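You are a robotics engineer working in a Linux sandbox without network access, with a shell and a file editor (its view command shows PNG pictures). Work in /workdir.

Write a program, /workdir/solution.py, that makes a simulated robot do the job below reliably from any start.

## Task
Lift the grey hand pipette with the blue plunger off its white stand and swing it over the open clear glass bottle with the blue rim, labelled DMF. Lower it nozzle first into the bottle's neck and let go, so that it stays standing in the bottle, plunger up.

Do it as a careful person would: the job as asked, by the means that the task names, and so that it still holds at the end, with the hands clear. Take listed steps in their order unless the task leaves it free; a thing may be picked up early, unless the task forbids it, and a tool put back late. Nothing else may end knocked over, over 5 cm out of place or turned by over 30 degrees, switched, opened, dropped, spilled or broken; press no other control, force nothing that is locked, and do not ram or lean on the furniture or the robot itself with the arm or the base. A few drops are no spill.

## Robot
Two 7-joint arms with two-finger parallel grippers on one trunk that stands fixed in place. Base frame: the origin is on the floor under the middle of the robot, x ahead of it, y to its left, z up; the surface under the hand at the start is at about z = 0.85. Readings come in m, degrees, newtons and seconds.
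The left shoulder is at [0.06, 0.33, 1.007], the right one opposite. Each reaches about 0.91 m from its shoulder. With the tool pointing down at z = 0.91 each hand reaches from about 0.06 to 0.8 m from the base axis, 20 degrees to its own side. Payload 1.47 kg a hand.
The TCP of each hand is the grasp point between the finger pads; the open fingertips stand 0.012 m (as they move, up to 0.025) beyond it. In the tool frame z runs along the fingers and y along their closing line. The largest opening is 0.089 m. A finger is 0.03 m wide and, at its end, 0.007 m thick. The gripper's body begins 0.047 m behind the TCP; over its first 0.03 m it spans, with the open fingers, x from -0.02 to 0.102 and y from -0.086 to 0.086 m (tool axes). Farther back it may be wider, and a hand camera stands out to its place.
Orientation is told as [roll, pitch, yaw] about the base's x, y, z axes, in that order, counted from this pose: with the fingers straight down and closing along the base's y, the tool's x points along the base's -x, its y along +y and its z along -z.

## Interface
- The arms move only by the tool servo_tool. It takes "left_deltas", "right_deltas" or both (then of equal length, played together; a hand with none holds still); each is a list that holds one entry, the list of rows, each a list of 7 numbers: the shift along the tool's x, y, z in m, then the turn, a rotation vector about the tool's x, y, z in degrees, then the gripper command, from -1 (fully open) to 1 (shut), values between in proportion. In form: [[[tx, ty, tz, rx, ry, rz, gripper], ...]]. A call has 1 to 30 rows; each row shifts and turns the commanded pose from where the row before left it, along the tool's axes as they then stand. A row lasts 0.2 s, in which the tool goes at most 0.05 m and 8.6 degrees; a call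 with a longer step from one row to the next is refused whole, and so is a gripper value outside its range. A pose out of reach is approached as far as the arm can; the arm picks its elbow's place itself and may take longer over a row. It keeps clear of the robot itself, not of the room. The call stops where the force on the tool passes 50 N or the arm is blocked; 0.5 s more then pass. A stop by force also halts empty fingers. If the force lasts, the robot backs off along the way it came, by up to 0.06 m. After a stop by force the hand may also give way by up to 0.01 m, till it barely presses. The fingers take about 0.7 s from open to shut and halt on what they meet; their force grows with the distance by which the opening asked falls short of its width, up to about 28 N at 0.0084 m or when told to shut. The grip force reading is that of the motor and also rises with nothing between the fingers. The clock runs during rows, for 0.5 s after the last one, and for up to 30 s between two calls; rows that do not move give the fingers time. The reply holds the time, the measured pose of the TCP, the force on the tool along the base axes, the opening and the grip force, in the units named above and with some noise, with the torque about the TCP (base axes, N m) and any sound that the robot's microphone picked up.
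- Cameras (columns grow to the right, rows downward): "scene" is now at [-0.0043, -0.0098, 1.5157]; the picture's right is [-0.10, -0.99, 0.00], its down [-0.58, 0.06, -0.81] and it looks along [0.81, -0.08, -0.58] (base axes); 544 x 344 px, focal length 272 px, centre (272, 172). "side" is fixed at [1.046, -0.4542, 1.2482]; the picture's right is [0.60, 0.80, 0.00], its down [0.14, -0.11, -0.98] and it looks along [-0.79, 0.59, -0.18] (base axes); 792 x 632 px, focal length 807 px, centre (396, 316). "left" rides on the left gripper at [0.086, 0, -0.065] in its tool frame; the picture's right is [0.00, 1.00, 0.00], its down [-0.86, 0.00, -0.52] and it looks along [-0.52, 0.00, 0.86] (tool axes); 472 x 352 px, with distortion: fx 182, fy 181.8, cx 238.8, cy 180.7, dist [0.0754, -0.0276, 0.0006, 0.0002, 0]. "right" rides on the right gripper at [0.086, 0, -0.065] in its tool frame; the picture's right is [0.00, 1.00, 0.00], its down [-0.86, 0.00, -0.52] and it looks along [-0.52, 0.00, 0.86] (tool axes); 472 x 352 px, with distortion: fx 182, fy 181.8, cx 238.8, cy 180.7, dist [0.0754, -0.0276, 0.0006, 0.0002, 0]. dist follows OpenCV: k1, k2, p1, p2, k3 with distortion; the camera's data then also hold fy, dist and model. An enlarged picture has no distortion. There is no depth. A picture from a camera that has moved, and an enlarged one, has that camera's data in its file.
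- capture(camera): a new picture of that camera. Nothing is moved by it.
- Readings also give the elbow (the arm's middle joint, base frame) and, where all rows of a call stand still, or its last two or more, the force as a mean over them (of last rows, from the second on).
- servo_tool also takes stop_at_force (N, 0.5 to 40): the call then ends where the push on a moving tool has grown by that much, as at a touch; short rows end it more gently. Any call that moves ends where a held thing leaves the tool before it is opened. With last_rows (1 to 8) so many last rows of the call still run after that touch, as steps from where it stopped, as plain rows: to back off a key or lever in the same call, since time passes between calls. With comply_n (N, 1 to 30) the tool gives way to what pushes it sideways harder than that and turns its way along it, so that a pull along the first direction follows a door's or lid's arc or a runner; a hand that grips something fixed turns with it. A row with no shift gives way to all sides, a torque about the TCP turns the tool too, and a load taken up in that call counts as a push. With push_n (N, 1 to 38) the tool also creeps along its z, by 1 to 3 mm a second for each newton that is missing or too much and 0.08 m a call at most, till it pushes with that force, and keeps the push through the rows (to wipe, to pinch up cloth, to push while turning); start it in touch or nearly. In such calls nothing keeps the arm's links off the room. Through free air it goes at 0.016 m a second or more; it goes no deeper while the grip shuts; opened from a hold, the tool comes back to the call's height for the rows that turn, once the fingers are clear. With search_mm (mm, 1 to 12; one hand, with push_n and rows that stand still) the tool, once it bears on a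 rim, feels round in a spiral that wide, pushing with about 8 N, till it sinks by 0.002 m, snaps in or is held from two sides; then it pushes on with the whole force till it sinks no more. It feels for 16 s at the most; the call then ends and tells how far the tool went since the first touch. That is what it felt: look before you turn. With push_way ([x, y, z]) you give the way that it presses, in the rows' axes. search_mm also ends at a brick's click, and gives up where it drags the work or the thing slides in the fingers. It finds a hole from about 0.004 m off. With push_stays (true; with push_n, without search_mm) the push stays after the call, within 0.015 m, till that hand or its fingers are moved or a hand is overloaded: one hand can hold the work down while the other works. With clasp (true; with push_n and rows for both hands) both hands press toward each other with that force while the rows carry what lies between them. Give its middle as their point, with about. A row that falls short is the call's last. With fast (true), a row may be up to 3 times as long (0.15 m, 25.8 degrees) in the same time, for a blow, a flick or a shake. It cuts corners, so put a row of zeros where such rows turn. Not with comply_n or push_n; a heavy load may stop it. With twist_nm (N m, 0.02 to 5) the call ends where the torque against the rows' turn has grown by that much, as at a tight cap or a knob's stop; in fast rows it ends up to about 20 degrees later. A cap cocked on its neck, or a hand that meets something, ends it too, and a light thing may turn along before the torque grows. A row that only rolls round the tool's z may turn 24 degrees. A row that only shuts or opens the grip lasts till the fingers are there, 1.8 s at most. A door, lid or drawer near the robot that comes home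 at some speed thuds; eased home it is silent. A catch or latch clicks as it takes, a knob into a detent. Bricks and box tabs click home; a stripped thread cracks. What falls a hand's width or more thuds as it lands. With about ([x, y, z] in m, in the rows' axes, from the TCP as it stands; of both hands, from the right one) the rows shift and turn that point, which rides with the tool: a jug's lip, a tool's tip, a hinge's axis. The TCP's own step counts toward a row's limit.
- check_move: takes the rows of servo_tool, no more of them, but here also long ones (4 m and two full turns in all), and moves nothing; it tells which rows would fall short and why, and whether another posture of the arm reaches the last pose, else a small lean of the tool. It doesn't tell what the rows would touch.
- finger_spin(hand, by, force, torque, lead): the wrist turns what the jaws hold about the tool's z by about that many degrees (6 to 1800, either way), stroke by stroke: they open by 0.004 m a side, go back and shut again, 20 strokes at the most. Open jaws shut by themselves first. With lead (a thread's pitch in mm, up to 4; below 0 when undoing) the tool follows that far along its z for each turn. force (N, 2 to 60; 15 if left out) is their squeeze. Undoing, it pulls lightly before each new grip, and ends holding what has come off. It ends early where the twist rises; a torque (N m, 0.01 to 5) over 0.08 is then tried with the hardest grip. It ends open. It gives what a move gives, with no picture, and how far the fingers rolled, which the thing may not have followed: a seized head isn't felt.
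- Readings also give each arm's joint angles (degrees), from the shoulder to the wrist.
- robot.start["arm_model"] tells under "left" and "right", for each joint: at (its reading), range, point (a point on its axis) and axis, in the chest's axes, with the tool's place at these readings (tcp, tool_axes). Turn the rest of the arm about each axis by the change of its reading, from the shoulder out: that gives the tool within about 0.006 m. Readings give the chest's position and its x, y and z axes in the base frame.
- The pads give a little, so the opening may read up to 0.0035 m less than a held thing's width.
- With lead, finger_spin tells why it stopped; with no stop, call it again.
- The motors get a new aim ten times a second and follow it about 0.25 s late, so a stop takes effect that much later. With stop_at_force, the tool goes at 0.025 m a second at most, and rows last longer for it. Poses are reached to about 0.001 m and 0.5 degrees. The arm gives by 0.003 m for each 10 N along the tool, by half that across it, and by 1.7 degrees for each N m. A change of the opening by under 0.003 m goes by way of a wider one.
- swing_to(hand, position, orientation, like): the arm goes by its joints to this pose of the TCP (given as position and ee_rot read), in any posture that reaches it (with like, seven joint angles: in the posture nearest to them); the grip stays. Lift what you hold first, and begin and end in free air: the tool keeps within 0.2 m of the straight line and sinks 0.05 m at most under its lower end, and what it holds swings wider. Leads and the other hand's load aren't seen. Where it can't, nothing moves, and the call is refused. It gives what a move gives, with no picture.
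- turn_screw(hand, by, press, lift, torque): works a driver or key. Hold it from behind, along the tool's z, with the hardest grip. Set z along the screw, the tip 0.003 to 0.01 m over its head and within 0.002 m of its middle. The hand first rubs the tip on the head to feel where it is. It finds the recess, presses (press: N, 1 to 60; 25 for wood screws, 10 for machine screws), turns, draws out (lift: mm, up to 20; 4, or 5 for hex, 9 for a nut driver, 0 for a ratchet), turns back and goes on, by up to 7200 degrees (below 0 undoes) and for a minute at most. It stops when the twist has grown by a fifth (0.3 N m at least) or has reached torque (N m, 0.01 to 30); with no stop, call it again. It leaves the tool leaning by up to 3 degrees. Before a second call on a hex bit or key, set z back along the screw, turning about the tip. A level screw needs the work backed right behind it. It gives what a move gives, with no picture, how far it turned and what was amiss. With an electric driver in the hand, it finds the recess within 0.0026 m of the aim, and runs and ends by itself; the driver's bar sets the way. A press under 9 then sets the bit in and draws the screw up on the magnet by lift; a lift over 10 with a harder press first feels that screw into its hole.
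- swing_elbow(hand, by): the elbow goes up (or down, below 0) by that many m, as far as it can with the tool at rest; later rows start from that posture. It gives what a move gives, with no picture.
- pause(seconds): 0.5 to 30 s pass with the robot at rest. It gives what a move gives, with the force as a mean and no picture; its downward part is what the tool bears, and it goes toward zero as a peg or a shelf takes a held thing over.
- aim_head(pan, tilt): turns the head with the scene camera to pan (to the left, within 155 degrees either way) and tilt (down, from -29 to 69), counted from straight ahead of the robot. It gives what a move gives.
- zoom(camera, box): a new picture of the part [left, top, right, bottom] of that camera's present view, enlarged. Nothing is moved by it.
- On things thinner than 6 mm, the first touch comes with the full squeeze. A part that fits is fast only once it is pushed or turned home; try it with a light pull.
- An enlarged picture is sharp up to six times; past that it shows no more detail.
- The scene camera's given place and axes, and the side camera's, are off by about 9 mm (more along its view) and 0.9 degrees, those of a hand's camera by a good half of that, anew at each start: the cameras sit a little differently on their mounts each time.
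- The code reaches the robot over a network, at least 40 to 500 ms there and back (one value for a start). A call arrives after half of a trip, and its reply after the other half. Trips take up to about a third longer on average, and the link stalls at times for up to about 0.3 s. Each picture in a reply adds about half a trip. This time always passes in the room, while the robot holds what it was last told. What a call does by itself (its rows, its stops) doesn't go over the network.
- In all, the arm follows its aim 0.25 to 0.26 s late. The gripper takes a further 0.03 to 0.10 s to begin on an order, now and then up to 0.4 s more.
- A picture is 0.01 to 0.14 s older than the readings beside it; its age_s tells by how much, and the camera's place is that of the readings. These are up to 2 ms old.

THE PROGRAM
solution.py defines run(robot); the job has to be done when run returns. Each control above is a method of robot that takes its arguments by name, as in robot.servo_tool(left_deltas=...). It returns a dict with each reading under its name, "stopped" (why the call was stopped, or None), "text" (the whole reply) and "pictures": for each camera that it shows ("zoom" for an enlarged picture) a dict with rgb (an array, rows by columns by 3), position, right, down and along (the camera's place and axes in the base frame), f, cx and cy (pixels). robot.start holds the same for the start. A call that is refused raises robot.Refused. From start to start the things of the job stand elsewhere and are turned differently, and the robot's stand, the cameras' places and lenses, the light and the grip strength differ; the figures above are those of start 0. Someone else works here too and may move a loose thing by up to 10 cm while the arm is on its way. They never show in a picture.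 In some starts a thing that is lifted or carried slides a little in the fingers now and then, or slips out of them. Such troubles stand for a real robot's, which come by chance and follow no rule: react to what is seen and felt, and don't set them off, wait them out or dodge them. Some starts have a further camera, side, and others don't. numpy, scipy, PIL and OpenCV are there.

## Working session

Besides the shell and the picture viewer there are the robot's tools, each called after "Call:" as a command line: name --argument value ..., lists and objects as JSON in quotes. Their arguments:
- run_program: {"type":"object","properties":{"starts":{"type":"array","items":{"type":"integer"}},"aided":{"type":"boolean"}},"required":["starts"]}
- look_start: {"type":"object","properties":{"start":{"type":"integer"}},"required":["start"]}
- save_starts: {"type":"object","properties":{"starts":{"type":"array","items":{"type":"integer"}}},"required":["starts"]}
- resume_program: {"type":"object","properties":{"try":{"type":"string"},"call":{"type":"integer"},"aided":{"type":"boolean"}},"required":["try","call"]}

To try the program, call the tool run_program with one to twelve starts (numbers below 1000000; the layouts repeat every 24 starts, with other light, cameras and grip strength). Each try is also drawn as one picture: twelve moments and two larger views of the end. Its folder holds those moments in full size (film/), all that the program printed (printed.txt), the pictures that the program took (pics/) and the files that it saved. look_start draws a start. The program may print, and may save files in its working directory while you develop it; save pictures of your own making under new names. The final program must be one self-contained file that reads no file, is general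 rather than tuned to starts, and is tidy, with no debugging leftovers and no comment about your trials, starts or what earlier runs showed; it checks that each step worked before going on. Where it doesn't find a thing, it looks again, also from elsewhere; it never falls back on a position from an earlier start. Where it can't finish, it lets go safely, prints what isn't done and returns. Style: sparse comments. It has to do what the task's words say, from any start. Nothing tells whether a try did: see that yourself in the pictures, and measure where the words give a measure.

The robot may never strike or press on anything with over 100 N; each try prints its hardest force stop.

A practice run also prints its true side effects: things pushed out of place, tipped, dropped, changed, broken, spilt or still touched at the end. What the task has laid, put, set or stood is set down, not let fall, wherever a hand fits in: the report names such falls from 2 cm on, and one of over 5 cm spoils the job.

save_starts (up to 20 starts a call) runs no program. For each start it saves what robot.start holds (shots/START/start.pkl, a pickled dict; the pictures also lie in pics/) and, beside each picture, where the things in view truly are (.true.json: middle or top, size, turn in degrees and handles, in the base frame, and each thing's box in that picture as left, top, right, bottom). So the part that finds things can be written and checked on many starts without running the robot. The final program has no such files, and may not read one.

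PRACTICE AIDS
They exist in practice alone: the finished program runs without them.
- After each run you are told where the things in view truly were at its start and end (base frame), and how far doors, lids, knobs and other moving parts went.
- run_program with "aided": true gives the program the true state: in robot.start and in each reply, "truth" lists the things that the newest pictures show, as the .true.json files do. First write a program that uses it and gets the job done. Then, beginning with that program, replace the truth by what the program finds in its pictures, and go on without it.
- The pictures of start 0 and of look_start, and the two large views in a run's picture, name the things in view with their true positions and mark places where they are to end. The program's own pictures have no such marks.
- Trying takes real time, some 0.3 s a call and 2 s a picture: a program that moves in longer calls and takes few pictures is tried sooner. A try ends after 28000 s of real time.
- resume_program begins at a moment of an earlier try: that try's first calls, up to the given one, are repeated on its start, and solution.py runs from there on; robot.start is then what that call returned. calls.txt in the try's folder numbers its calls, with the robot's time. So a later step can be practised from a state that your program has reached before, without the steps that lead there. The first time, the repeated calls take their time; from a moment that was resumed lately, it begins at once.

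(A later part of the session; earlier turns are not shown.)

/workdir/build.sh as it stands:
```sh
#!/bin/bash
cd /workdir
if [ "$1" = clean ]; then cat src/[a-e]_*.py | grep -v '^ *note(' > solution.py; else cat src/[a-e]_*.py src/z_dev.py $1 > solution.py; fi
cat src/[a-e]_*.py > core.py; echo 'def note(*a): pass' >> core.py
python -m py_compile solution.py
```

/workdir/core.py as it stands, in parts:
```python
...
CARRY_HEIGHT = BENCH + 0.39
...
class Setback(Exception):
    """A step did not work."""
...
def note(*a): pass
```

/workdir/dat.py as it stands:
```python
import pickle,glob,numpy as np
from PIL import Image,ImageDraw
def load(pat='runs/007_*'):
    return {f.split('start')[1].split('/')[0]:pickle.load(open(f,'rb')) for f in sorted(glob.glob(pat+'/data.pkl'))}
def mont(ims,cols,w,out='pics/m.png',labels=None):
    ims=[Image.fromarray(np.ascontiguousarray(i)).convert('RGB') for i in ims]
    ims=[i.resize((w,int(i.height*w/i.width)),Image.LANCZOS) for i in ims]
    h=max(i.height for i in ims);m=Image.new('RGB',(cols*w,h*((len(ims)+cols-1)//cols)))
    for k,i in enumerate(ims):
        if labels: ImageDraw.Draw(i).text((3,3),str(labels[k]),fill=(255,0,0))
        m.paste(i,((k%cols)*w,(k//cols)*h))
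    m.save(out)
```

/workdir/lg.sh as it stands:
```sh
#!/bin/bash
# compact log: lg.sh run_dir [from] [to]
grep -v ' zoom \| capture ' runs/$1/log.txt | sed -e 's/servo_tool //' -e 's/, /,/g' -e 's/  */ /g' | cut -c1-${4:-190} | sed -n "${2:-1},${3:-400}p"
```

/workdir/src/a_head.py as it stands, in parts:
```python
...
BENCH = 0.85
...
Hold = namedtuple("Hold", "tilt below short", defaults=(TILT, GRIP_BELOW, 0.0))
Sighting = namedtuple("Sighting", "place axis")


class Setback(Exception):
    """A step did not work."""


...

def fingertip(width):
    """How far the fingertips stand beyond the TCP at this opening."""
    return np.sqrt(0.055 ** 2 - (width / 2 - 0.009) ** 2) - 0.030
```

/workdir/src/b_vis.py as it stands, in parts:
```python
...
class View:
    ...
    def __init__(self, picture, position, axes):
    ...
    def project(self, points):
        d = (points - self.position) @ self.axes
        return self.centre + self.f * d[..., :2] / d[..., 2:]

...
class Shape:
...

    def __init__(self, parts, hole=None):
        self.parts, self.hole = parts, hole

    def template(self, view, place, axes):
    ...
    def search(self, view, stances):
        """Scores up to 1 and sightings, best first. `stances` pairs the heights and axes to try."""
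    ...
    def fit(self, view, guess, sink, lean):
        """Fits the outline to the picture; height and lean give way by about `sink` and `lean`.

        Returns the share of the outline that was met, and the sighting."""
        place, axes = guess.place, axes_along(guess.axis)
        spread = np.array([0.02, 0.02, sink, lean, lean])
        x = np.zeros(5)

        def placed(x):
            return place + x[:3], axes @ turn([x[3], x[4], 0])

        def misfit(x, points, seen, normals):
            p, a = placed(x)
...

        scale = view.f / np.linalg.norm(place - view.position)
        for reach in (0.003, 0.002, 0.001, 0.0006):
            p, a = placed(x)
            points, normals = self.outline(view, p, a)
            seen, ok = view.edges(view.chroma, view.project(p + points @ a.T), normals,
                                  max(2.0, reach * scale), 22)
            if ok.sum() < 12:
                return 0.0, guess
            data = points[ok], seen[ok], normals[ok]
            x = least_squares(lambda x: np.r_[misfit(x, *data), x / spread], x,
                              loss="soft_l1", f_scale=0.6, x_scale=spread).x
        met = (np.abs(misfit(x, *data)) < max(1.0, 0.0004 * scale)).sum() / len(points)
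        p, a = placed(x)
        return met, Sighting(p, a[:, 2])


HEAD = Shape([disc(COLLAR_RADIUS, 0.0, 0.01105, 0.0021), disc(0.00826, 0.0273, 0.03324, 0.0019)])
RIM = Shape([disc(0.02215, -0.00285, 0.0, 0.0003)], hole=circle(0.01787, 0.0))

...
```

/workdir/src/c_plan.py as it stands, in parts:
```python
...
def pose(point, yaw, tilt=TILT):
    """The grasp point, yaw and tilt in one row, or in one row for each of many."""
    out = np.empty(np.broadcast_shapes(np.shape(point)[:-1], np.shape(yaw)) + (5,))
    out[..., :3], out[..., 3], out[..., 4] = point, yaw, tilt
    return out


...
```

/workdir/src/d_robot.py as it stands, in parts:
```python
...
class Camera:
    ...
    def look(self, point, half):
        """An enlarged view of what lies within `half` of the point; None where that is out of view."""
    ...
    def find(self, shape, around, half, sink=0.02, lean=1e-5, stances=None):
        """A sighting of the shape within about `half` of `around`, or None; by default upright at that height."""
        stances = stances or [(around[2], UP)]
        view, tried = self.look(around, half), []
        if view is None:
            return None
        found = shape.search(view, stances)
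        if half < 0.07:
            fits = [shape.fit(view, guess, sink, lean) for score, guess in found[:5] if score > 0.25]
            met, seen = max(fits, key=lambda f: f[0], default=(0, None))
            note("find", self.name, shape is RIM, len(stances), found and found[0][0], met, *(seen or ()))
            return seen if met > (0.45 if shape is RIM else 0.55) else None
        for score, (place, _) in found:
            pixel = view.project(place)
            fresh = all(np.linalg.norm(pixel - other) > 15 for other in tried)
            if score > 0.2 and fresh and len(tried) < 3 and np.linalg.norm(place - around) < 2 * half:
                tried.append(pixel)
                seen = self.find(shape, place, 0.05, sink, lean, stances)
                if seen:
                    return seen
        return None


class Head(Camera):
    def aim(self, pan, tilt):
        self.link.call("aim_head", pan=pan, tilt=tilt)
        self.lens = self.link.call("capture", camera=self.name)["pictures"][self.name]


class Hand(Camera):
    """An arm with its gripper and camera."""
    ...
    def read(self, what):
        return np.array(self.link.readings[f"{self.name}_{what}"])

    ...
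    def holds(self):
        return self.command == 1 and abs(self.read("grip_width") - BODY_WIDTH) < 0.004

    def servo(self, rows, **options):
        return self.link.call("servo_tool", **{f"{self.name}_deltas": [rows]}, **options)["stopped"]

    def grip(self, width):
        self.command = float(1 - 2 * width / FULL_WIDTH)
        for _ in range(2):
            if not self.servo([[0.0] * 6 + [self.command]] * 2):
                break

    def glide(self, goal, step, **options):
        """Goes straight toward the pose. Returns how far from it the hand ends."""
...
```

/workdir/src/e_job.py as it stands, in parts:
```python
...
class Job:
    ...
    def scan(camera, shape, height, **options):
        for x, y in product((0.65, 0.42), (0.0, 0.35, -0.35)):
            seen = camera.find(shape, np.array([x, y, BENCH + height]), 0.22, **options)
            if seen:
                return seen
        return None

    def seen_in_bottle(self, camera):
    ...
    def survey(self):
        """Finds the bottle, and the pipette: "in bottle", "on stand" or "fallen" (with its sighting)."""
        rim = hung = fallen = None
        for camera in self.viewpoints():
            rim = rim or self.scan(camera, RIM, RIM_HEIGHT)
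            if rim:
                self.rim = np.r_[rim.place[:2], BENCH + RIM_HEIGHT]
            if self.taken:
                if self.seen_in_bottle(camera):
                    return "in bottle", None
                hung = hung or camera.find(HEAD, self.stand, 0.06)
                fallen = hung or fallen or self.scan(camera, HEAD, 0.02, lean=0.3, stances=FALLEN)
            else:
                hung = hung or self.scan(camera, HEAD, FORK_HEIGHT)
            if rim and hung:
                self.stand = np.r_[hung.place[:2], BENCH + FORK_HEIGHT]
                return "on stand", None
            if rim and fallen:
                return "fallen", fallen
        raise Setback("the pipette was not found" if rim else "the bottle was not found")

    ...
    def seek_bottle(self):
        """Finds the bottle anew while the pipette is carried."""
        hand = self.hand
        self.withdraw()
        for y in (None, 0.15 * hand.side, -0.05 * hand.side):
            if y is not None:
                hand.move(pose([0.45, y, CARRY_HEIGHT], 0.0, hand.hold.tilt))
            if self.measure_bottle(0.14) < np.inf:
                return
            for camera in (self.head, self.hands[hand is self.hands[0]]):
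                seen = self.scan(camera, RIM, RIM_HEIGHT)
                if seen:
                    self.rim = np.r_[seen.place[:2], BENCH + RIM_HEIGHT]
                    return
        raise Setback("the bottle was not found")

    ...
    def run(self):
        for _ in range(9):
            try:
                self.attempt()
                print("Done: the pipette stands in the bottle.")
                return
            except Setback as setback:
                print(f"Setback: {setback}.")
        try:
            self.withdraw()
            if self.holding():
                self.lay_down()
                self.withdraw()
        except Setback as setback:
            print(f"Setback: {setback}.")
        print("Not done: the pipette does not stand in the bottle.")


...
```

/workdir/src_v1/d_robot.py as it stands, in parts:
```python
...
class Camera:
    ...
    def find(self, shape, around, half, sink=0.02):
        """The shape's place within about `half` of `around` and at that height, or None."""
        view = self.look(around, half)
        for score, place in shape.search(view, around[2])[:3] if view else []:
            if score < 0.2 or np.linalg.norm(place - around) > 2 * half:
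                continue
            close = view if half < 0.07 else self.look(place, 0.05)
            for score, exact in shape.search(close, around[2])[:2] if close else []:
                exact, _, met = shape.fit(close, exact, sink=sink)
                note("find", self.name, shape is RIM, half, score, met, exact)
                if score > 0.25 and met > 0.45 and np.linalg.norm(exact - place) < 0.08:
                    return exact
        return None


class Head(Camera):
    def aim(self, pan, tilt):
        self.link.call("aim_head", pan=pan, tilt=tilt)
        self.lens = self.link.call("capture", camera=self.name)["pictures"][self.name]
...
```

View /workdir/runs/010_start1012/film.png

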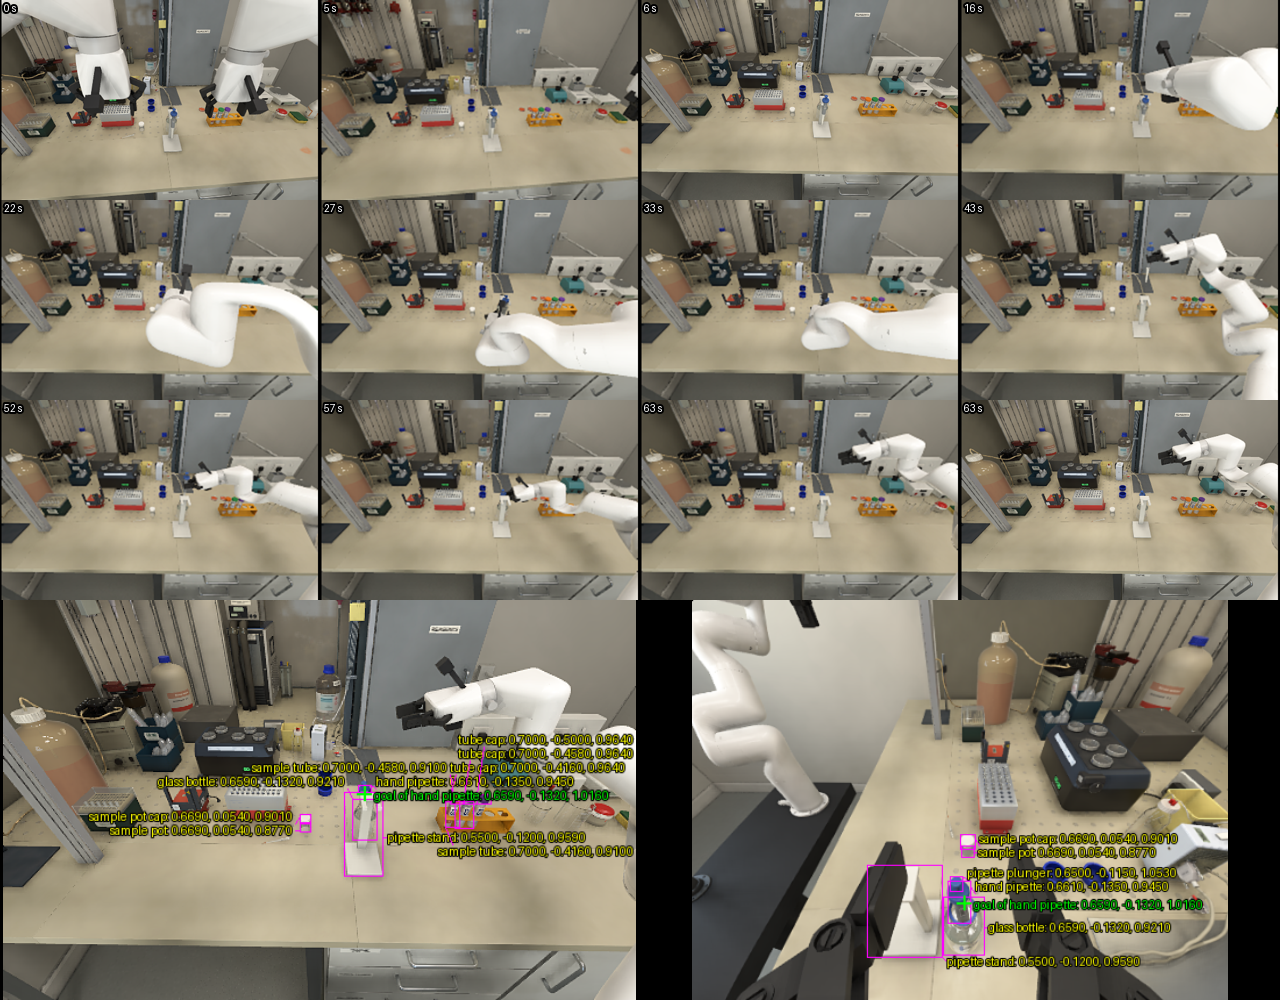

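```bash
cd /workdir && python - <<'E'
import json,glob
for f in glob.glob('shots/4/pics/*scene.true.json')+glob.glob('shots/4/pics/*side.true.json'):
    d=json.load(open(f))
    print([k for k in d]); print([t for t in d['things'] if 'hand pipette' in t['name']], {k:v for k,v in d.items() if k!='things'})
E
cat > src/y_drop.py <<'E'

# ---- dev: deliberate drop
_move = Hand.move
_st = {}
_take = Job.take


def _dmove(self, goal, *a, **k):
    if "rng" not in _st:
        _st["rng"] = np.random.default_rng(int(abs(self.link.robot.start["left_position"][0]) * 1e4))
        _st["leg"], _st["f"] = _st["rng"].choice([0, 0, 1]), _st["rng"].uniform(0.15, 1.0)
    if self.holds() and goal[2] > CARRY_HEIGHT - 0.001 and _st["leg"] >= 0:
        _st["leg"] -= 1
        if _st["leg"] < 0:
            p = self.pose()
            self.glide(p + _st["f"] * (goal - p), 0.035)
            note("DROP at", self.pose())
            d = _st["rng"].normal(0, 0.004, 2).tolist()
            self.servo([[0, d[0], -0.008 + d[1], 0, 0, 0, 0.1], [0, d[0], -0.01, 0, 0, 0, 0.1], [0] * 6 + [0.1], [0] * 6 + [0.1]])
            self.grip(0)
            raise Setback("dropped on purpose")
    return _move(self, goal, *a, **k)


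Hand.move = _dmove
E
./build.sh src/y_drop.py
```

```text
['time_s', 'things']
[{'name': 'hand pipette', 'centre': [0.55, -0.12, 0.985], 'size': [0.034, 0.034, 0.183], 'yaw': -90.0, 'tilt': 180, 'foot_top_z': [0.894, 1.077], 'box': [332, 142, 350, 186]}] {'time_s': 0.0}
['time_s', 'things']
[{'name': 'hand pipette', 'centre': [0.55, -0.12, 0.985], 'size': [0.034, 0.034, 0.183], 'yaw': -90.0, 'tilt': 180, 'foot_top_z': [0.894, 1.077], 'box': [334, 376, 373, 582]}] {'time_s': 0.0}
```

Call:
run_program --starts '[24,27,30,33]' --aided true

```text
start 24: the program ran to its end; ended at 675 s after 887 calls; force stops 0; side effects: hand pipette on the floor; picture: runs/011_start24/film.png
truly, at the start (base frame, m): hand pipette middle [0.5, -0.07, 0.985], turned -90.0 degrees; glass bottle middle [0.688, 0.023, 0.921], turned -115.0 degrees; pipette plunger middle [0.5, -0.07, 1.096], slid to -0.0 (shut 0.0, open 0.014); pipette stand middle [0.5, -0.07, 0.959], turned -90.0 degrees
truly, at the end (base frame, m): hand pipette middle [0.194, 0.312, 0.011], turned 158.0 degrees; glass bottle middle [0.688, 0.023, 0.921], turned -115.0 degrees; tube cap middle [0.65, -0.366, 0.964], turned 175.0 degrees; tube cap middle [0.65, -0.408, 0.964], turned 175.0 degrees; tube cap middle [0.65, -0.45, 0.964], turned 175.0 degrees; sample tube middle [0.65, -0.366, 0.91], turned 175.0 degrees; sample tube middle [0.65, -0.408, 0.91], turned 175.0 degrees; sample tube middle [0.65, -0.45, 0.91], turned 175.0 degrees; tube rack middle [0.65, -0.45, 0.877], turned -90.0 degrees; pipette stand middle [0.501, -0.075, 0.959], turned -92.0 degrees
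truly, parts that move: pipette plunger slides from 0 (shut) to 14 (open) mm: -0 at the start, -0 to -0 on the way, -0 at the end; tip drawer slides from 0 (shut) to 380 (open) mm: 0 at the start, 0 to 0 on the way, 0 at the end
Setback: dropped on purpose.
Setback: the pipette was not found.
Setback: the pipette was not found.
Setback: the pipette was not found.
Setback: the pipette was not found.
Setback: the pipette was not found.
Setback: the pipette was not found.
Setback: the pipette was not found.
Setback: the pipette was not found.
Not done: the pipette does not stand in the bottle.

start 27: the program ran to its end; ended at 583 s after 846 calls; force stops 0; side effects: none; picture: runs/011_start27/film.png
truly, at the start (base frame, m): hand pipette middle [0.5, -0.12, 0.985], turned -90.0 degrees; glass bottle middle [0.72, 0.022, 0.921], turned -29.0 degrees; pipette plunger middle [0.5, -0.12, 1.096], slid to -0.0 (shut 0.0, open 0.014); pipette stand middle [0.5, -0.12, 0.959], turned -90.0 degrees; glass vial middle [0.67, 0.139, 0.943], turned -77.0 degrees; glass vial middle [0.67, 0.155, 0.943], turned -64.0 degrees; glass vial middle [0.67, 0.171, 0.943], turned -101.0 degrees; glass vial middle [0.67, 0.187, 0.943], turned -88.0 degrees; sample pot cap middle [0.619, 0.054, 0.901], turned -90.0 degrees; glass vial middle [0.67, 0.203, 0.943], turned -75.0 degrees; glass vial middle [0.67, 0.22, 0.943], turned -62.0 degrees; glass vial middle [0.67, 0.236, 0.943], turned -99.0 degrees; used pipette tip middle [0.567, 0.143, 0.853], turned -160.0 degrees; glass vial middle [0.67, 0.252, 0.943], turned -86.0 degrees; glass vial middle [0.691, 0.187, 0.943], turned -85.0 degrees; glass vial middle [0.67, 0.268, 0.943], turned -73.0 degrees
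truly, at the end (base frame, m): hand pipette middle [0.181, -0.116, 0.137], turned -112.0 degrees; glass bottle middle [0.72, 0.022, 0.921], turned -29.0 degrees; tube cap middle [0.65, -0.416, 0.964], turned 175.0 degrees; tube cap middle [0.65, -0.458, 0.964], turned 175.0 degrees; tube cap middle [0.65, -0.5, 0.964], turned 175.0 degrees; sample tube middle [0.65, -0.416, 0.91], turned 175.0 degrees; sample tube middle [0.65, -0.458, 0.91], turned 175.0 degrees; sample tube middle [0.65, -0.5, 0.91], turned 175.0 degrees; pipette stand middle [0.501, -0.12, 0.959], turned -91.0 degrees; tube rack middle [0.65, -0.5, 0.877], turned -90.0 degrees
truly, parts that move: pipette plunger slides from 0 (shut) to 14 (open) mm: -0 at the start, -0 to -0 on the way, -0 at the end; tip drawer slides from 0 (shut) to 380 (open) mm: 0 at the start, 0 to 0 on the way, 0 at the end
Setback: dropped on purpose.
Setback: the pipette was not found.
Setback: the pipette was not found.
Setback: the pipette was not found.
Setback: the pipette was not found.
Setback: the pipette was not found.
Setback: the pipette was not found.
Setback: the pipette was not found.
Setback: the pipette was not found.
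Not done: the pipette does not stand in the bottle.

start 30: the program ran to its end; ended at 146 s after 80 calls; force stops 0; side effects: none; picture: runs/011_start30/film.png
truly, at the start (base frame, m): hand pipette middle [0.55, -0.07, 0.985], turned -90.0 degrees; glass bottle middle [0.738, -0.039, 0.921], turned 91.0 degrees; pipette plunger middle [0.55, -0.07, 1.096], slid to -0.0 (shut 0.0, open 0.014)
truly, at the end (base frame, m): hand pipette middle [0.734, -0.04, 0.945], turned -139.0 degrees; glass bottle middle [0.738, -0.039, 0.921], turned 91.0 degrees; pipette plunger middle [0.755, -0.045, 1.054], slid to -0.0 (shut 0.0, open 0.014); sample pot cap middle [0.669, 0.104, 0.901], turned -90.0 degrees; pipette stand middle [0.55, -0.07, 0.959], turned -90.0 degrees; sample pot middle [0.669, 0.104, 0.877], turned -90.0 degrees; vial rack middle [0.751, 0.265, 0.93], turned -90.0 degrees; bottle cap middle [0.875, 0.038, 0.862], turned -90.0 degrees; used pipette tip middle [0.617, 0.193, 0.853], turned -160.0 degrees
truly, parts that move: pipette plunger slides from 0 (shut) to 14 (open) mm: -0 at the start, -0 to -0 on the way, -0 at the end; tip drawer slides from 0 (shut) to 380 (open) mm: 0 at the start, 0 to 0 on the way, 0 at the end; shaker dial turns from 0 (shut) to 140 (open) degrees: 0 at the start, 0 to 0 on the way, 0 at the end
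Setback: dropped on purpose.
Done: the pipette stands in the bottle.

start 33: the program ran to its end; ended at 125 s after 86 calls; force stops 0; side effects: none; picture: runs/011_start33/film.png
truly, at the start (base frame, m): hand pipette middle [0.5, -0.12, 0.985], turned -90.0 degrees; glass bottle middle [0.688, -0.043, 0.921], turned -60.0 degrees; pipette plunger middle [0.5, -0.12, 1.096], slid to -0.0 (shut 0.0, open 0.014); pipette stand middle [0.5, -0.12, 0.959], turned -90.0 degrees; sample pot cap middle [0.619, 0.054, 0.901], turned -90.0 degrees; glass vial middle [0.67, 0.139, 0.943], turned -77.0 degrees; used pipette tip middle [0.567, 0.143, 0.853], turned -160.0 degrees; glass vial middle [0.67, 0.155, 0.943], turned -64.0 degrees; glass vial middle [0.67, 0.171, 0.943], turned -101.0 degrees; sample pot middle [0.619, 0.054, 0.877], turned -90.0 degrees; vial rack middle [0.701, 0.215, 0.93], turned -90.0 degrees
truly, at the end (base frame, m): hand pipette middle [0.689, -0.043, 0.946], turned -54.0 degrees; glass bottle middle [0.688, -0.043, 0.921], turned -60.0 degrees; pipette plunger middle [0.702, -0.044, 1.056], slid to -0.0 (shut 0.0, open 0.014); glass vial middle [0.67, 0.139, 0.943], turned -77.0 degrees; sample pot cap middle [0.619, 0.054, 0.901], turned -90.0 degrees; glass vial middle [0.67, 0.155, 0.943], turned -64.0 degrees; pipette stand middle [0.5, -0.12, 0.959], turned -90.0 degrees; glass vial middle [0.67, 0.171, 0.943], turned -101.0 degrees; sample pot middle [0.619, 0.054, 0.877], turned -90.0 degrees; glass vial middle [0.711, 0.187, 0.943], turned -82.0 degrees; glass vial middle [0.732, 0.187, 0.943], turned -79.0 degrees; glass vial middle [0.711, 0.203, 0.943], turned -69.0 degrees; glass vial middle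 [0.691, 0.22, 0.943], turned -109.0 degrees; glass vial middle [0.732, 0.203, 0.943], turned -66.0 degrees; glass vial middle [0.711, 0.22, 0.943], turned -106.0 degrees; vial rack middle [0.701, 0.215, 0.93], turned -90.0 degrees
truly, parts that move: pipette plunger slides from 0 (shut) to 14 (open) mm: -0 at the start, -0 to -0 on the way, -0 at the end; tip drawer slides from 0 (shut) to 380 (open) mm: 0 at the start, 0 to 0 on the way, 0 at the end; tube drawer slides from 0 (shut) to 380 (open) mm: 0 at the start, 0 to 0 on the way, 0 at the end; shaker dial turns from 0 (shut) to 140 (open) degrees: 0 at the start, 0 to 0 on the way, 0 at the end
Setback: dropped on purpose.
Done: the pipette stands in the bottle.
```

```bash
cd /workdir && for s in 24 27; do ./lg.sh 011_start$s | grep -A4 DROP; done; ./lg.sh 011_start30 | sed -n '/DROP/,$p' | cut -c1-170;  ./lg.sh 011_start33 | sed -n '/DROP/,$p' | grep '#' | head -24
```

```text
 # DROP at [ 0.4897 -0.0517 1.2404 -4.565 15.1978]
35 t=45.5 l [0.4573,-0.0444,1.249] [0.9,75.3,176.3] q[44,-16,13,116,-76,50,92] F[0.4,-0.8,0.4] w0.0396 0.0 heard=thud
36 t=47.0 l [0.4571,-0.0444,1.2498] [0.7,75.0,176.1] q[44,-16,13,116,-76,50,92] F[0.5,-0.2,0.7] w0.0 22.5 heard=thud
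 # SETBACK dropped on purpose
37 t=48.5 l [0.4571,-0.0444,1.2498] [0.7,75.0,176.2] q[44,-16,13,116,-76,50,92] F[-0.7,0.1,0.0] w0.0444 0.1 
 # DROP at [ 0.4449 -0.1205 1.0759 0.0102 14.9998]
31 t=37.7 l [0.4163,-0.1095,1.0853] [0.3,75.0,-179.7] q[7,4,66,120,-89,70,119] F[-0.3,-0.9,0.6] w0.0396 0.1 heard=thud,thud
32 t=39.0 l [0.4163,-0.1095,1.0853] [0.3,75.0,-179.7] q[7,4,66,120,-89,70,119] F[0.1,0.1,0.2] w0.0 20.4 
 # SETBACK dropped on purpose
33 t=40.5 l [0.4163,-0.1095,1.0853] [0.3,75.0,-179.7] q[7,4,66,120,-89,70,119] F[0.2,0.6,-0.7] w0.0448 0.1 heard=thud
 # DROP at [ 0.4955 -0.0713 1.1192 -18.0529 14.8957]
32 t=46.2 l [0.4663,-0.0674,1.1265] [1.5,75.1,163.3] q[0,-17,45,127,-100,21,120] F[0.3,-0.1,1.1] w0.0399 0.2 heard=thud,thud
33 t=47.8 l [0.4663,-0.0673,1.1265] [1.4,75.1,163.3] q[0,-17,45,127,-100,21,120] F[-1.0,0.1,-0.2] w0.0001 18.6 
 # SETBACK dropped on purpose
34 t=49.4 l [0.4663,-0.0674,1.1265] [1.4,75.1,163.3] q[0,-17,45,127,-100,21,120] F[-0.7,-0.4,0.4] w0.0452 0.0 
35 t=51.4 l [0.4655,-0.0687,1.2433] [-0.4,75.0,161.5] q[8,-20,35,119,-68,20,84] F[-0.7,-0.1,-0.6] w0.0452 0.1 
36 t=57.2 swing_to l [0.2796,0.4501,1.2819] [0.0,-0.1,0.1] q[57,-43,-31,84,-28,131,-166] F[0.1,0.1,0.7] w0.0452 0.1 
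37 t=58.5 aim_head {'pan': 0,'tilt': 38}
 # find scene True 1 0.701 0.938 [ 0.7415 -0.0516 0.9767] [-0. 0. 1.]
 # find scene False 1 0.165 0
 # find scene False 1 0.264 0.163 [ 0.6327 -0.0441 1.0479] [0. 0. 1.]
 # find scene False 96 0.706 0.95 [0.4637 0.1244 0.8485] [0.3258 0.9428 0.0711]
 # pick left [25. 25. 25. 25. 25. 25. 25. 25. 25. 25. 25. 25. 25. 25.]
 # pick left [25. 25. 25. 25. 25. 25. 25. 25. 25. 25. 25. 25. 25. 25.]
 # pick left [25. 25. 25. 25. 25. 25. 25. 25. 25. 25. 25. 25. 25. 25.]
 # pick right [ 3. -1. -1000. 25. 25. 24. -1000. 25. 25. -1000. 25. 25. 25. 25.]
 # pick right [ 25. 25. 25. 25. 22. -1000. 25. 21. 25. -1000. 25. 25. 25. 6.]
 # pick right [ -38. -30. 16. 25. 25. 25. 4. 25. 22. -1000. 25. 25. 25. 25.]
45 t=70.3 swing_to l [0.4196,0.1025,1.2564] [-0.3,60.1,164.5] q[60,-44,-12,132,-53,47,54] F[0.9,0.2,0.4] w0.0452 0.1 
46 t=71.5 l [0.4196,0.1026,1.2563] [-0.3,60.1,164.5] q[60,-44,-12,132,-53,47,53] F[0.2,-0.2,-1.0] w0.0452 0.0 
 # find left False 97 0.886 0.925 [0.4643 0.1378 0.8607] [0.3211 0.9353 0.1487]
 # find left True 1 0.86 0.95 [ 0.7396 -0.0399 0.9917] [-0. 0. 1.]
 # pick left [25. 25. 25. 25. 25. 25. 25. 25. 25. 25. 25. 25. 25. 25.]
 # hold number 0 [ 0.4553 0.1116 1.13 71.0496 96.4491]
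51 t=78.5 l [0.4255,0.0974,1.2207] [0.3,26.7,-151.9] q[52,-13,-4,94,-27,91,74] F[0.9,-0.9,-0.5] w0.0452 0.1 
52 t=82.3 l [0.4295,0.1013,1.1827] [-0.2,-6.4,-108.7] q[42,-6,-13,88,5,97,101] F[0.5,0.0,-0.1] w0.0452 0.1 
53 t=84.0 l [0.4555,0.1111,1.1414] [0.0,-6.4,-108.9] q[40,-4,-14,93,5,90,98] F[-1.0,-0.5,0.5] w0.0452 0.0 
 # find left False 97 0.652 0.988 [0.463 0.1372 0.8667] [0.3295 0.9399 0.0892]
55 t=87.4 l [0.4549,0.113,1.141] [0.2,-9.6,-109.4] q[40,-5,-15,95,8,89,95] F[0.3,-0.1,0.5] w0.0452 0.1 
56 t=99.2 l [0.4532,0.1123,0.8785] [-0.2,-10.2,-109.4] q[38,3,-13,130,15,48,86] F[-0.2,-0.5,-0.1] w0.0452 0.0 
57 t=100.8 l [0.4532,0.1123,0.8786] [-0.2,-10.2,-109.4] q[38,3,-13,130,15,48,86] F[-0.9,0.2,1.0] w0.0208 23.0 
58 t=104.1 l [0.4564,0.1145,1.1412] [0.2,-6.3,-109.1] q[43,-5,-17,94,5,90,97] F[0.0,0.1,-0.6] w0.0208 22.9 
59 t=105.9 l [0.4295,0.1009,1.1837] [-0.2,-6.4,-108.5] q[44,-5,-15,87,5,97,102] F[-0.4,0.0,-1.2] w0.0208 22.7 
60 t=109.8 l [0.4248,0.0967,1.221] [0.2,26.9,-152.1] q[52,-13,-4,94,-27,91,74] F[0.7,-0.1,-0.6] w0.0208 22.8 
61 t=113.6 l [0.4192,0.1016,1.2561] [0.2,59.7,164.8] q[60,-44,-12,132,-52,47,53] F[-0.4,0.2,-0.5] w0.0208 23.2 
62 t=115.4 l [0.4174,0.1022,1.2521] [0.2,75.4,165.1] q[50,-48,-8,142,-74,31,73] F[0.6,0.1,-0.6] w0.0208 22.7 
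 # find left False 8 0.875 0.938 [0.4308 0.0985 1.2783] [-0.0008 -0.0012 1. ]
 # hold 14.623 0.029 0.002
 # delivery 0.027 -50.0 0.06
65 t=119.8 l [0.7276,-0.0287,1.2439] [-0.6,75.4,129.5] q[154,-49,-101,80,-42,13,-6] F[0.5,-0.7,-0.1] w0.0208 22.5 
 # find left True 1 0.893 0.938 [ 0.7381 -0.0399 0.9921] [-0. 0. 1.]
 # delivery 0.023 -50.0 0.06
67 t=122.7 swing_elbow l [0.7274,-0.0286,1.2439] [-0.5,75.3,129.5] q[164,-31,-122,82,26,10,-53] F[0.3,0.3,-0.9] w0.0208 23.2 
 # find left False 8 0.837 0.925 [ 0.736 -0.0394 1.2699] [-0.0006 -0.0007 1. ]
 # hold 14.688 0.029 0.002
69 t=125.1 l [0.7319,-0.0309,1.1691] [1.0,75.0,130.9] q[160,-38,-115,90,24,0,-60] F[0.0,0.5,-1.3] w0.0208 23.0 
70 t=126.5 l [0.7299,-0.029,1.1704] [-0.5,75.3,129.5] q[159,-38,-114,90,24,0,-61] F[0.0,0.8,-0.9] w0.0208 23.0 
 # find left True 1 0.766 0.875 [ 0.7382 -0.0398 0.9921] [-0. 0. 1.]
 # find left False 8 0.829 0.912 [ 0.7389 -0.0398 1.1958] [0.0005 0.0008 1. ]
 # hold 14.714 0.028 0.002
73 t=131.9 l [0.7295,-0.0288,1.0951] [-0.5,75.3,129.5] q[156,-49,-108,97,20,-9,-66] F[-0.9,0.5,-0.1] w0.0208 22.4 
 # find left True 1 0.477 0.588 [ 0.7383 -0.0402 0.9917] [-0. 0. 1.]
75 t=136.9 l [0.7298,-0.0298,1.014] [0.8,75.6,130.8] q[156,-62,-106,100,13,-17,-71] F[0.1,0.2,-1.0] w0.0208 23.0 
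76 t=138.3 l [0.7299,-0.0298,1.0139] [0.8,75.6,130.8] q[156,-62,-106,100,13,-17,-71] F[-0.2,0.8,-1.2] w0.0247 0.0 
77 t=139.9 l [0.7299,-0.0298,1.014] [0.8,75.6,130.8] q[156,-62,-106,100,13,-17,-71] F[0.3,0.0,-0.2] w0.0577 0.1 
78 t=142.3 l [0.6904,0.0147,1.0307] [-0.4,75.2,129.6] q[143,-58,-100,114,12,-19,-70] F[0.9,-0.7,0.2] w0.0577 0.2 
79 t=144.9 l [0.6933,0.0151,1.2464] [-0.4,75.2,129.6] q[142,-27,-103,95,29,8,-57] F[-0.6,-0.8,0.2] w0.0577 0.1 
 # find left False 1 0.79 0.775 [ 0.7494 -0.044 1.0235] [ 0.1913 -0.0425 0.9806]
 # DROP at [ 0.4466 -0.1197 1.0854 -18.0898 14.9998]
 # SETBACK dropped on purpose
 # find scene True 1 0.892 0.975 [ 0.6849 -0.0139 1.0013] [-0. -0. 1.]
 # find scene False 1 0.156 0
 # find scene False 1 0.242 0
 # find scene False 96 0.356 0.4 [ 0.7092 -0.0221 0.9741] [0.0468 0.3489 0.936 ]
 # find scene False 96 0.352 0.412 [ 0.7148 -0.0227 0.97 ] [0.0562 0.3773 0.9244]
 # find scene False 96 0.334 0.425 [ 0.7209 -0.0231 0.9654] [0.0636 0.3649 0.9289]
 # find scene False 96 0.686 0.925 [ 0.4672 -0.2901 0.8723] [ 0.4296 -0.8991 0.0846]
 # pick left [-1000. -1000. 2. 7. -38. -1000. -1000. -1000. -42. -1000. -18. 7. -35. -1000.]
 # pick left [-1000. -1000. 9. -10. 13. -1000. -1000. -1000. -1. -1000. 17. -12. 5. -1000.]
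 # pick left [-1000. -1000. -75. 9. -13. -1000. -1000. -1000. -20. -1000. -54. 16. -3. -1000.]
 # pick right [25. 25. 25. 25. 20. 25. 25. 25. 24. 25. 25. 25. 5. 25.]
 # pick right [25. 25. 25. 25. 20. 25. 25. 25. 24. 25. 25. 25. 5. 25.]
 # pick right [ 25. 25. 25. 25. 20. -13. 25. 25. 24. -16. 25. 25. 5. -10.]
 # calibrate 1.0 [ 1.6043 -4.2859 7.577 ]
 # find right False 97 0.475 0.613 [ 0.4657 -0.3128 0.8609] [ 0.4084 -0.9094 0.0791]
 # find right True 1 0.924 0.912 [ 0.6893 -0.0419 0.9928] [-0. -0. 1.]
 # pick right [25. 25. 25. 25. 25. 25. 25. 25. 25. 25. 25. 25. 23. 25.]
 # hold number 0 [ 0.4543 -0.2873 1.13 -65.8151 100.4619]
 # find right False 97 0.838 0.988 [ 0.4623 -0.312 0.8668] [ 0.4093 -0.9078 0.0919]
 # find right False 8 0.852 0.912 [ 0.4331 -0.0995 1.278 ] [0.02 0.0088 0.9998]
 # hold 13.961 0.028 0.003
 # delivery 0.035 -20.0 0.0
```

View /workdir/runs/011_start30/film.png

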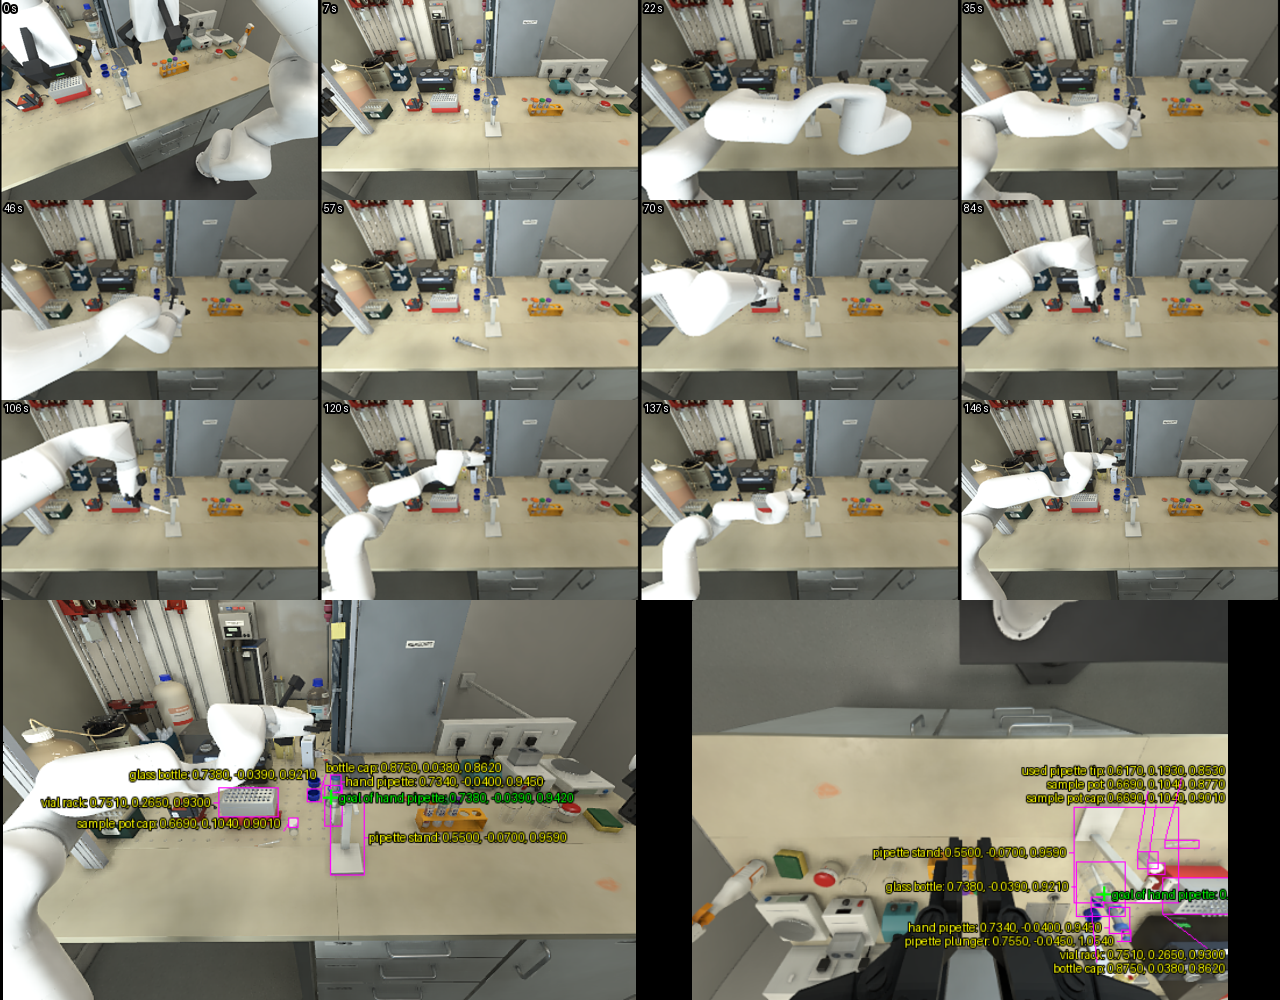

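```bash
cd /workdir && grep -rl "goal" runs/*/calls.txt shots start0 2>/dev/null | head -5; python - <<'E'
from PIL import Image
import glob,numpy as np
from dat import mont
fs=sorted(glob.glob('runs/009_*/film.png'))+sorted(glob.glob('runs/010_*/film.png'))+glob.glob('runs/008_start100/film.png')
ims=[];L=[]
for f in fs:
    a=np.array(Image.open(f).convert('RGB'))[600:,:640].astype(int)
    m=(a[...,1]>180)&(a[...,0]<60)&(a[...,2]<110)
    y=int(np.median(np.nonzero(m)[0])) if m.any() else 20
    ims.append(a[y-9:y+9,240:640].astype(np.uint8));L.append(f[9:18])
mont(ims,2,600,labels=L)
E
```

```text
(no output)
```

View /workdir/pics/m.png

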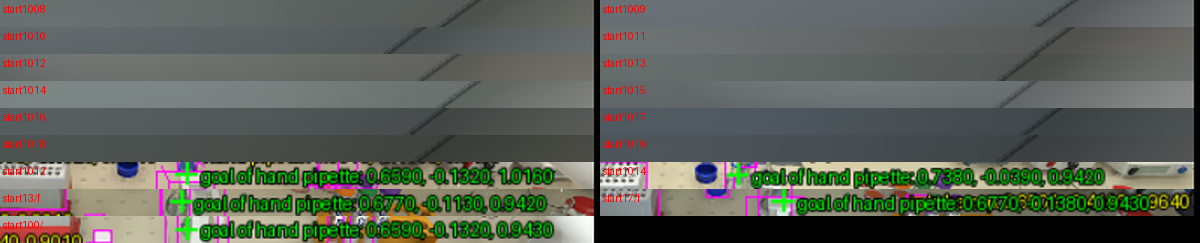

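```bash
cd /workdir && python - <<'E'
def sub(p,a,b):
    s=open(p).read();assert s.count(a)==1,(p,a,s.count(a));open(p,'w').write(s.replace(a,b))
sub('src/a_head.py','''Sighting = namedtuple("Sighting", "place axis")


class Setback(Exception):
    """A step did not work."""
''','''
# A thing's place and axis, and the share of its outline that the picture bore out.
Sighting = namedtuple("Sighting", "place axis met", defaults=(0.0,))


class Setback(Exception):
    """A step did not work."""
    cost = 1


class NotFound(Setback):
    cost = 5
''')
sub('src/a_head.py','''def fingertip(width):''','''def surest(sightings):
    """The first sighting that leaves no doubt, else the best of them all, else None."""
    best = None
    for seen in filter(None, sightings):
        if seen.met > 0.75:
            return seen
        if not best or seen.met > best.met:
            best = seen
    return best


def fingertip(width):''')
sub('src/b_vis.py','''        """Fits the outline to the picture; height and lean give way by about `sink` and `lean`.

        Returns the share of the outline that was met, and the sighting."""
''','''        """Fits the outline to the picture; height and lean give way by about `sink` and `lean`."""
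''')
sub('src/b_vis.py',"return 0.0, guess","return guess")
sub('src/b_vis.py',"return met, Sighting(p, a[:, 2])","return Sighting(p, a[:, 2], met)")
s=open('src/d_robot.py').read()
a=s.index('        view, tried = self.look(');b=s.index('class Head(')
s=s[:a]+'''        view = self.look(around, half)
        found = shape.search(view, stances) if view else []
        if half < 0.07:
            fits = [shape.fit(view, guess, sink, lean) for score, guess in found[:5] if score > 0.25]
            seen = max(fits, key=lambda fit: fit.met, default=None)
            note("find", self.name, shape is RIM, len(stances), found and found[0][0], *(seen or ()))
            return seen if seen and seen.met > shape.least_met else None
        spots = []
        for score, guess in found:
            fresh = all(np.linalg.norm(view.project(guess.place) - view.project(spot)) > 15 for spot in spots)
            if score > 0.2 and fresh and np.linalg.norm(guess.place - around) < 2 * half:
                spots.append(guess.place)
        return surest(self.find(shape, spot, 0.05, sink, lean, stances) for spot in spots[:3])


'''+s[b:]
open('src/d_robot.py','w').write(s)
sub('src/b_vis.py','''    def __init__(self, parts, hole=None):
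        self.parts, self.hole = parts, hole
''','''    def __init__(self, parts, least_met, hole=None):
        self.parts, self.least_met, self.hole = parts, least_met, hole
''')
sub('src/b_vis.py',"0.03324, 0.0019)])","0.03324, 0.0019)], 0.52)")
sub('src/b_vis.py',"0.0003)], hole=","0.0003)], 0.42, hole=")
sub('src/e_job.py','''        for x, y in product((0.65, 0.42), (0.0, 0.35, -0.35)):
            seen = camera.find(shape, np.array([x, y, BENCH + height]), 0.22, **options)
            if seen:
                return seen
        return None
''','''        return surest(camera.find(shape, np.array([x, y, BENCH + height]), 0.22, **options)
                      for x, y in product((0.65, 0.42), (0.0, 0.35, -0.35)))
''')
sub('src/e_job.py','''raise Setback("the pipette was not found" if rim''','''raise NotFound("the pipette was not found" if rim''')
sub('src/e_job.py','''        raise Setback("the bottle was not found")''','''        raise NotFound("the bottle was not found")''')
sub('src/e_job.py','''        for _ in range(9):
            try:''','''        patience = 10
        while patience > 0:
            try:''')
sub('src/e_job.py','''                print(f"Setback: {setback}.")
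        try:''','''                print(f"Setback: {setback}.")
                patience -= setback.cost
        try:''')
sub('src/y_drop.py','''self.servo([[0, d[0], -0.008 + d[1], 0, 0, 0, 0.1], [0, d[0], -0.01, 0, 0, 0, 0.1], [0] * 6 + [0.1], [0] * 6 + [0.1]])''','''self.servo([[0, d[0], 0.004, 0, 0, 0, 0.3], [0, 2 * d[0], 0.008, 0, 0, 0, 0.1], [0] * 6 + [0.1], [0] * 6 + [0.1]])''')
sub('src/y_drop.py','choice([0, 0, 1])','choice([0, 1, 1])')
E
./build.sh src/y_drop.py
```

```text
(no output)
```

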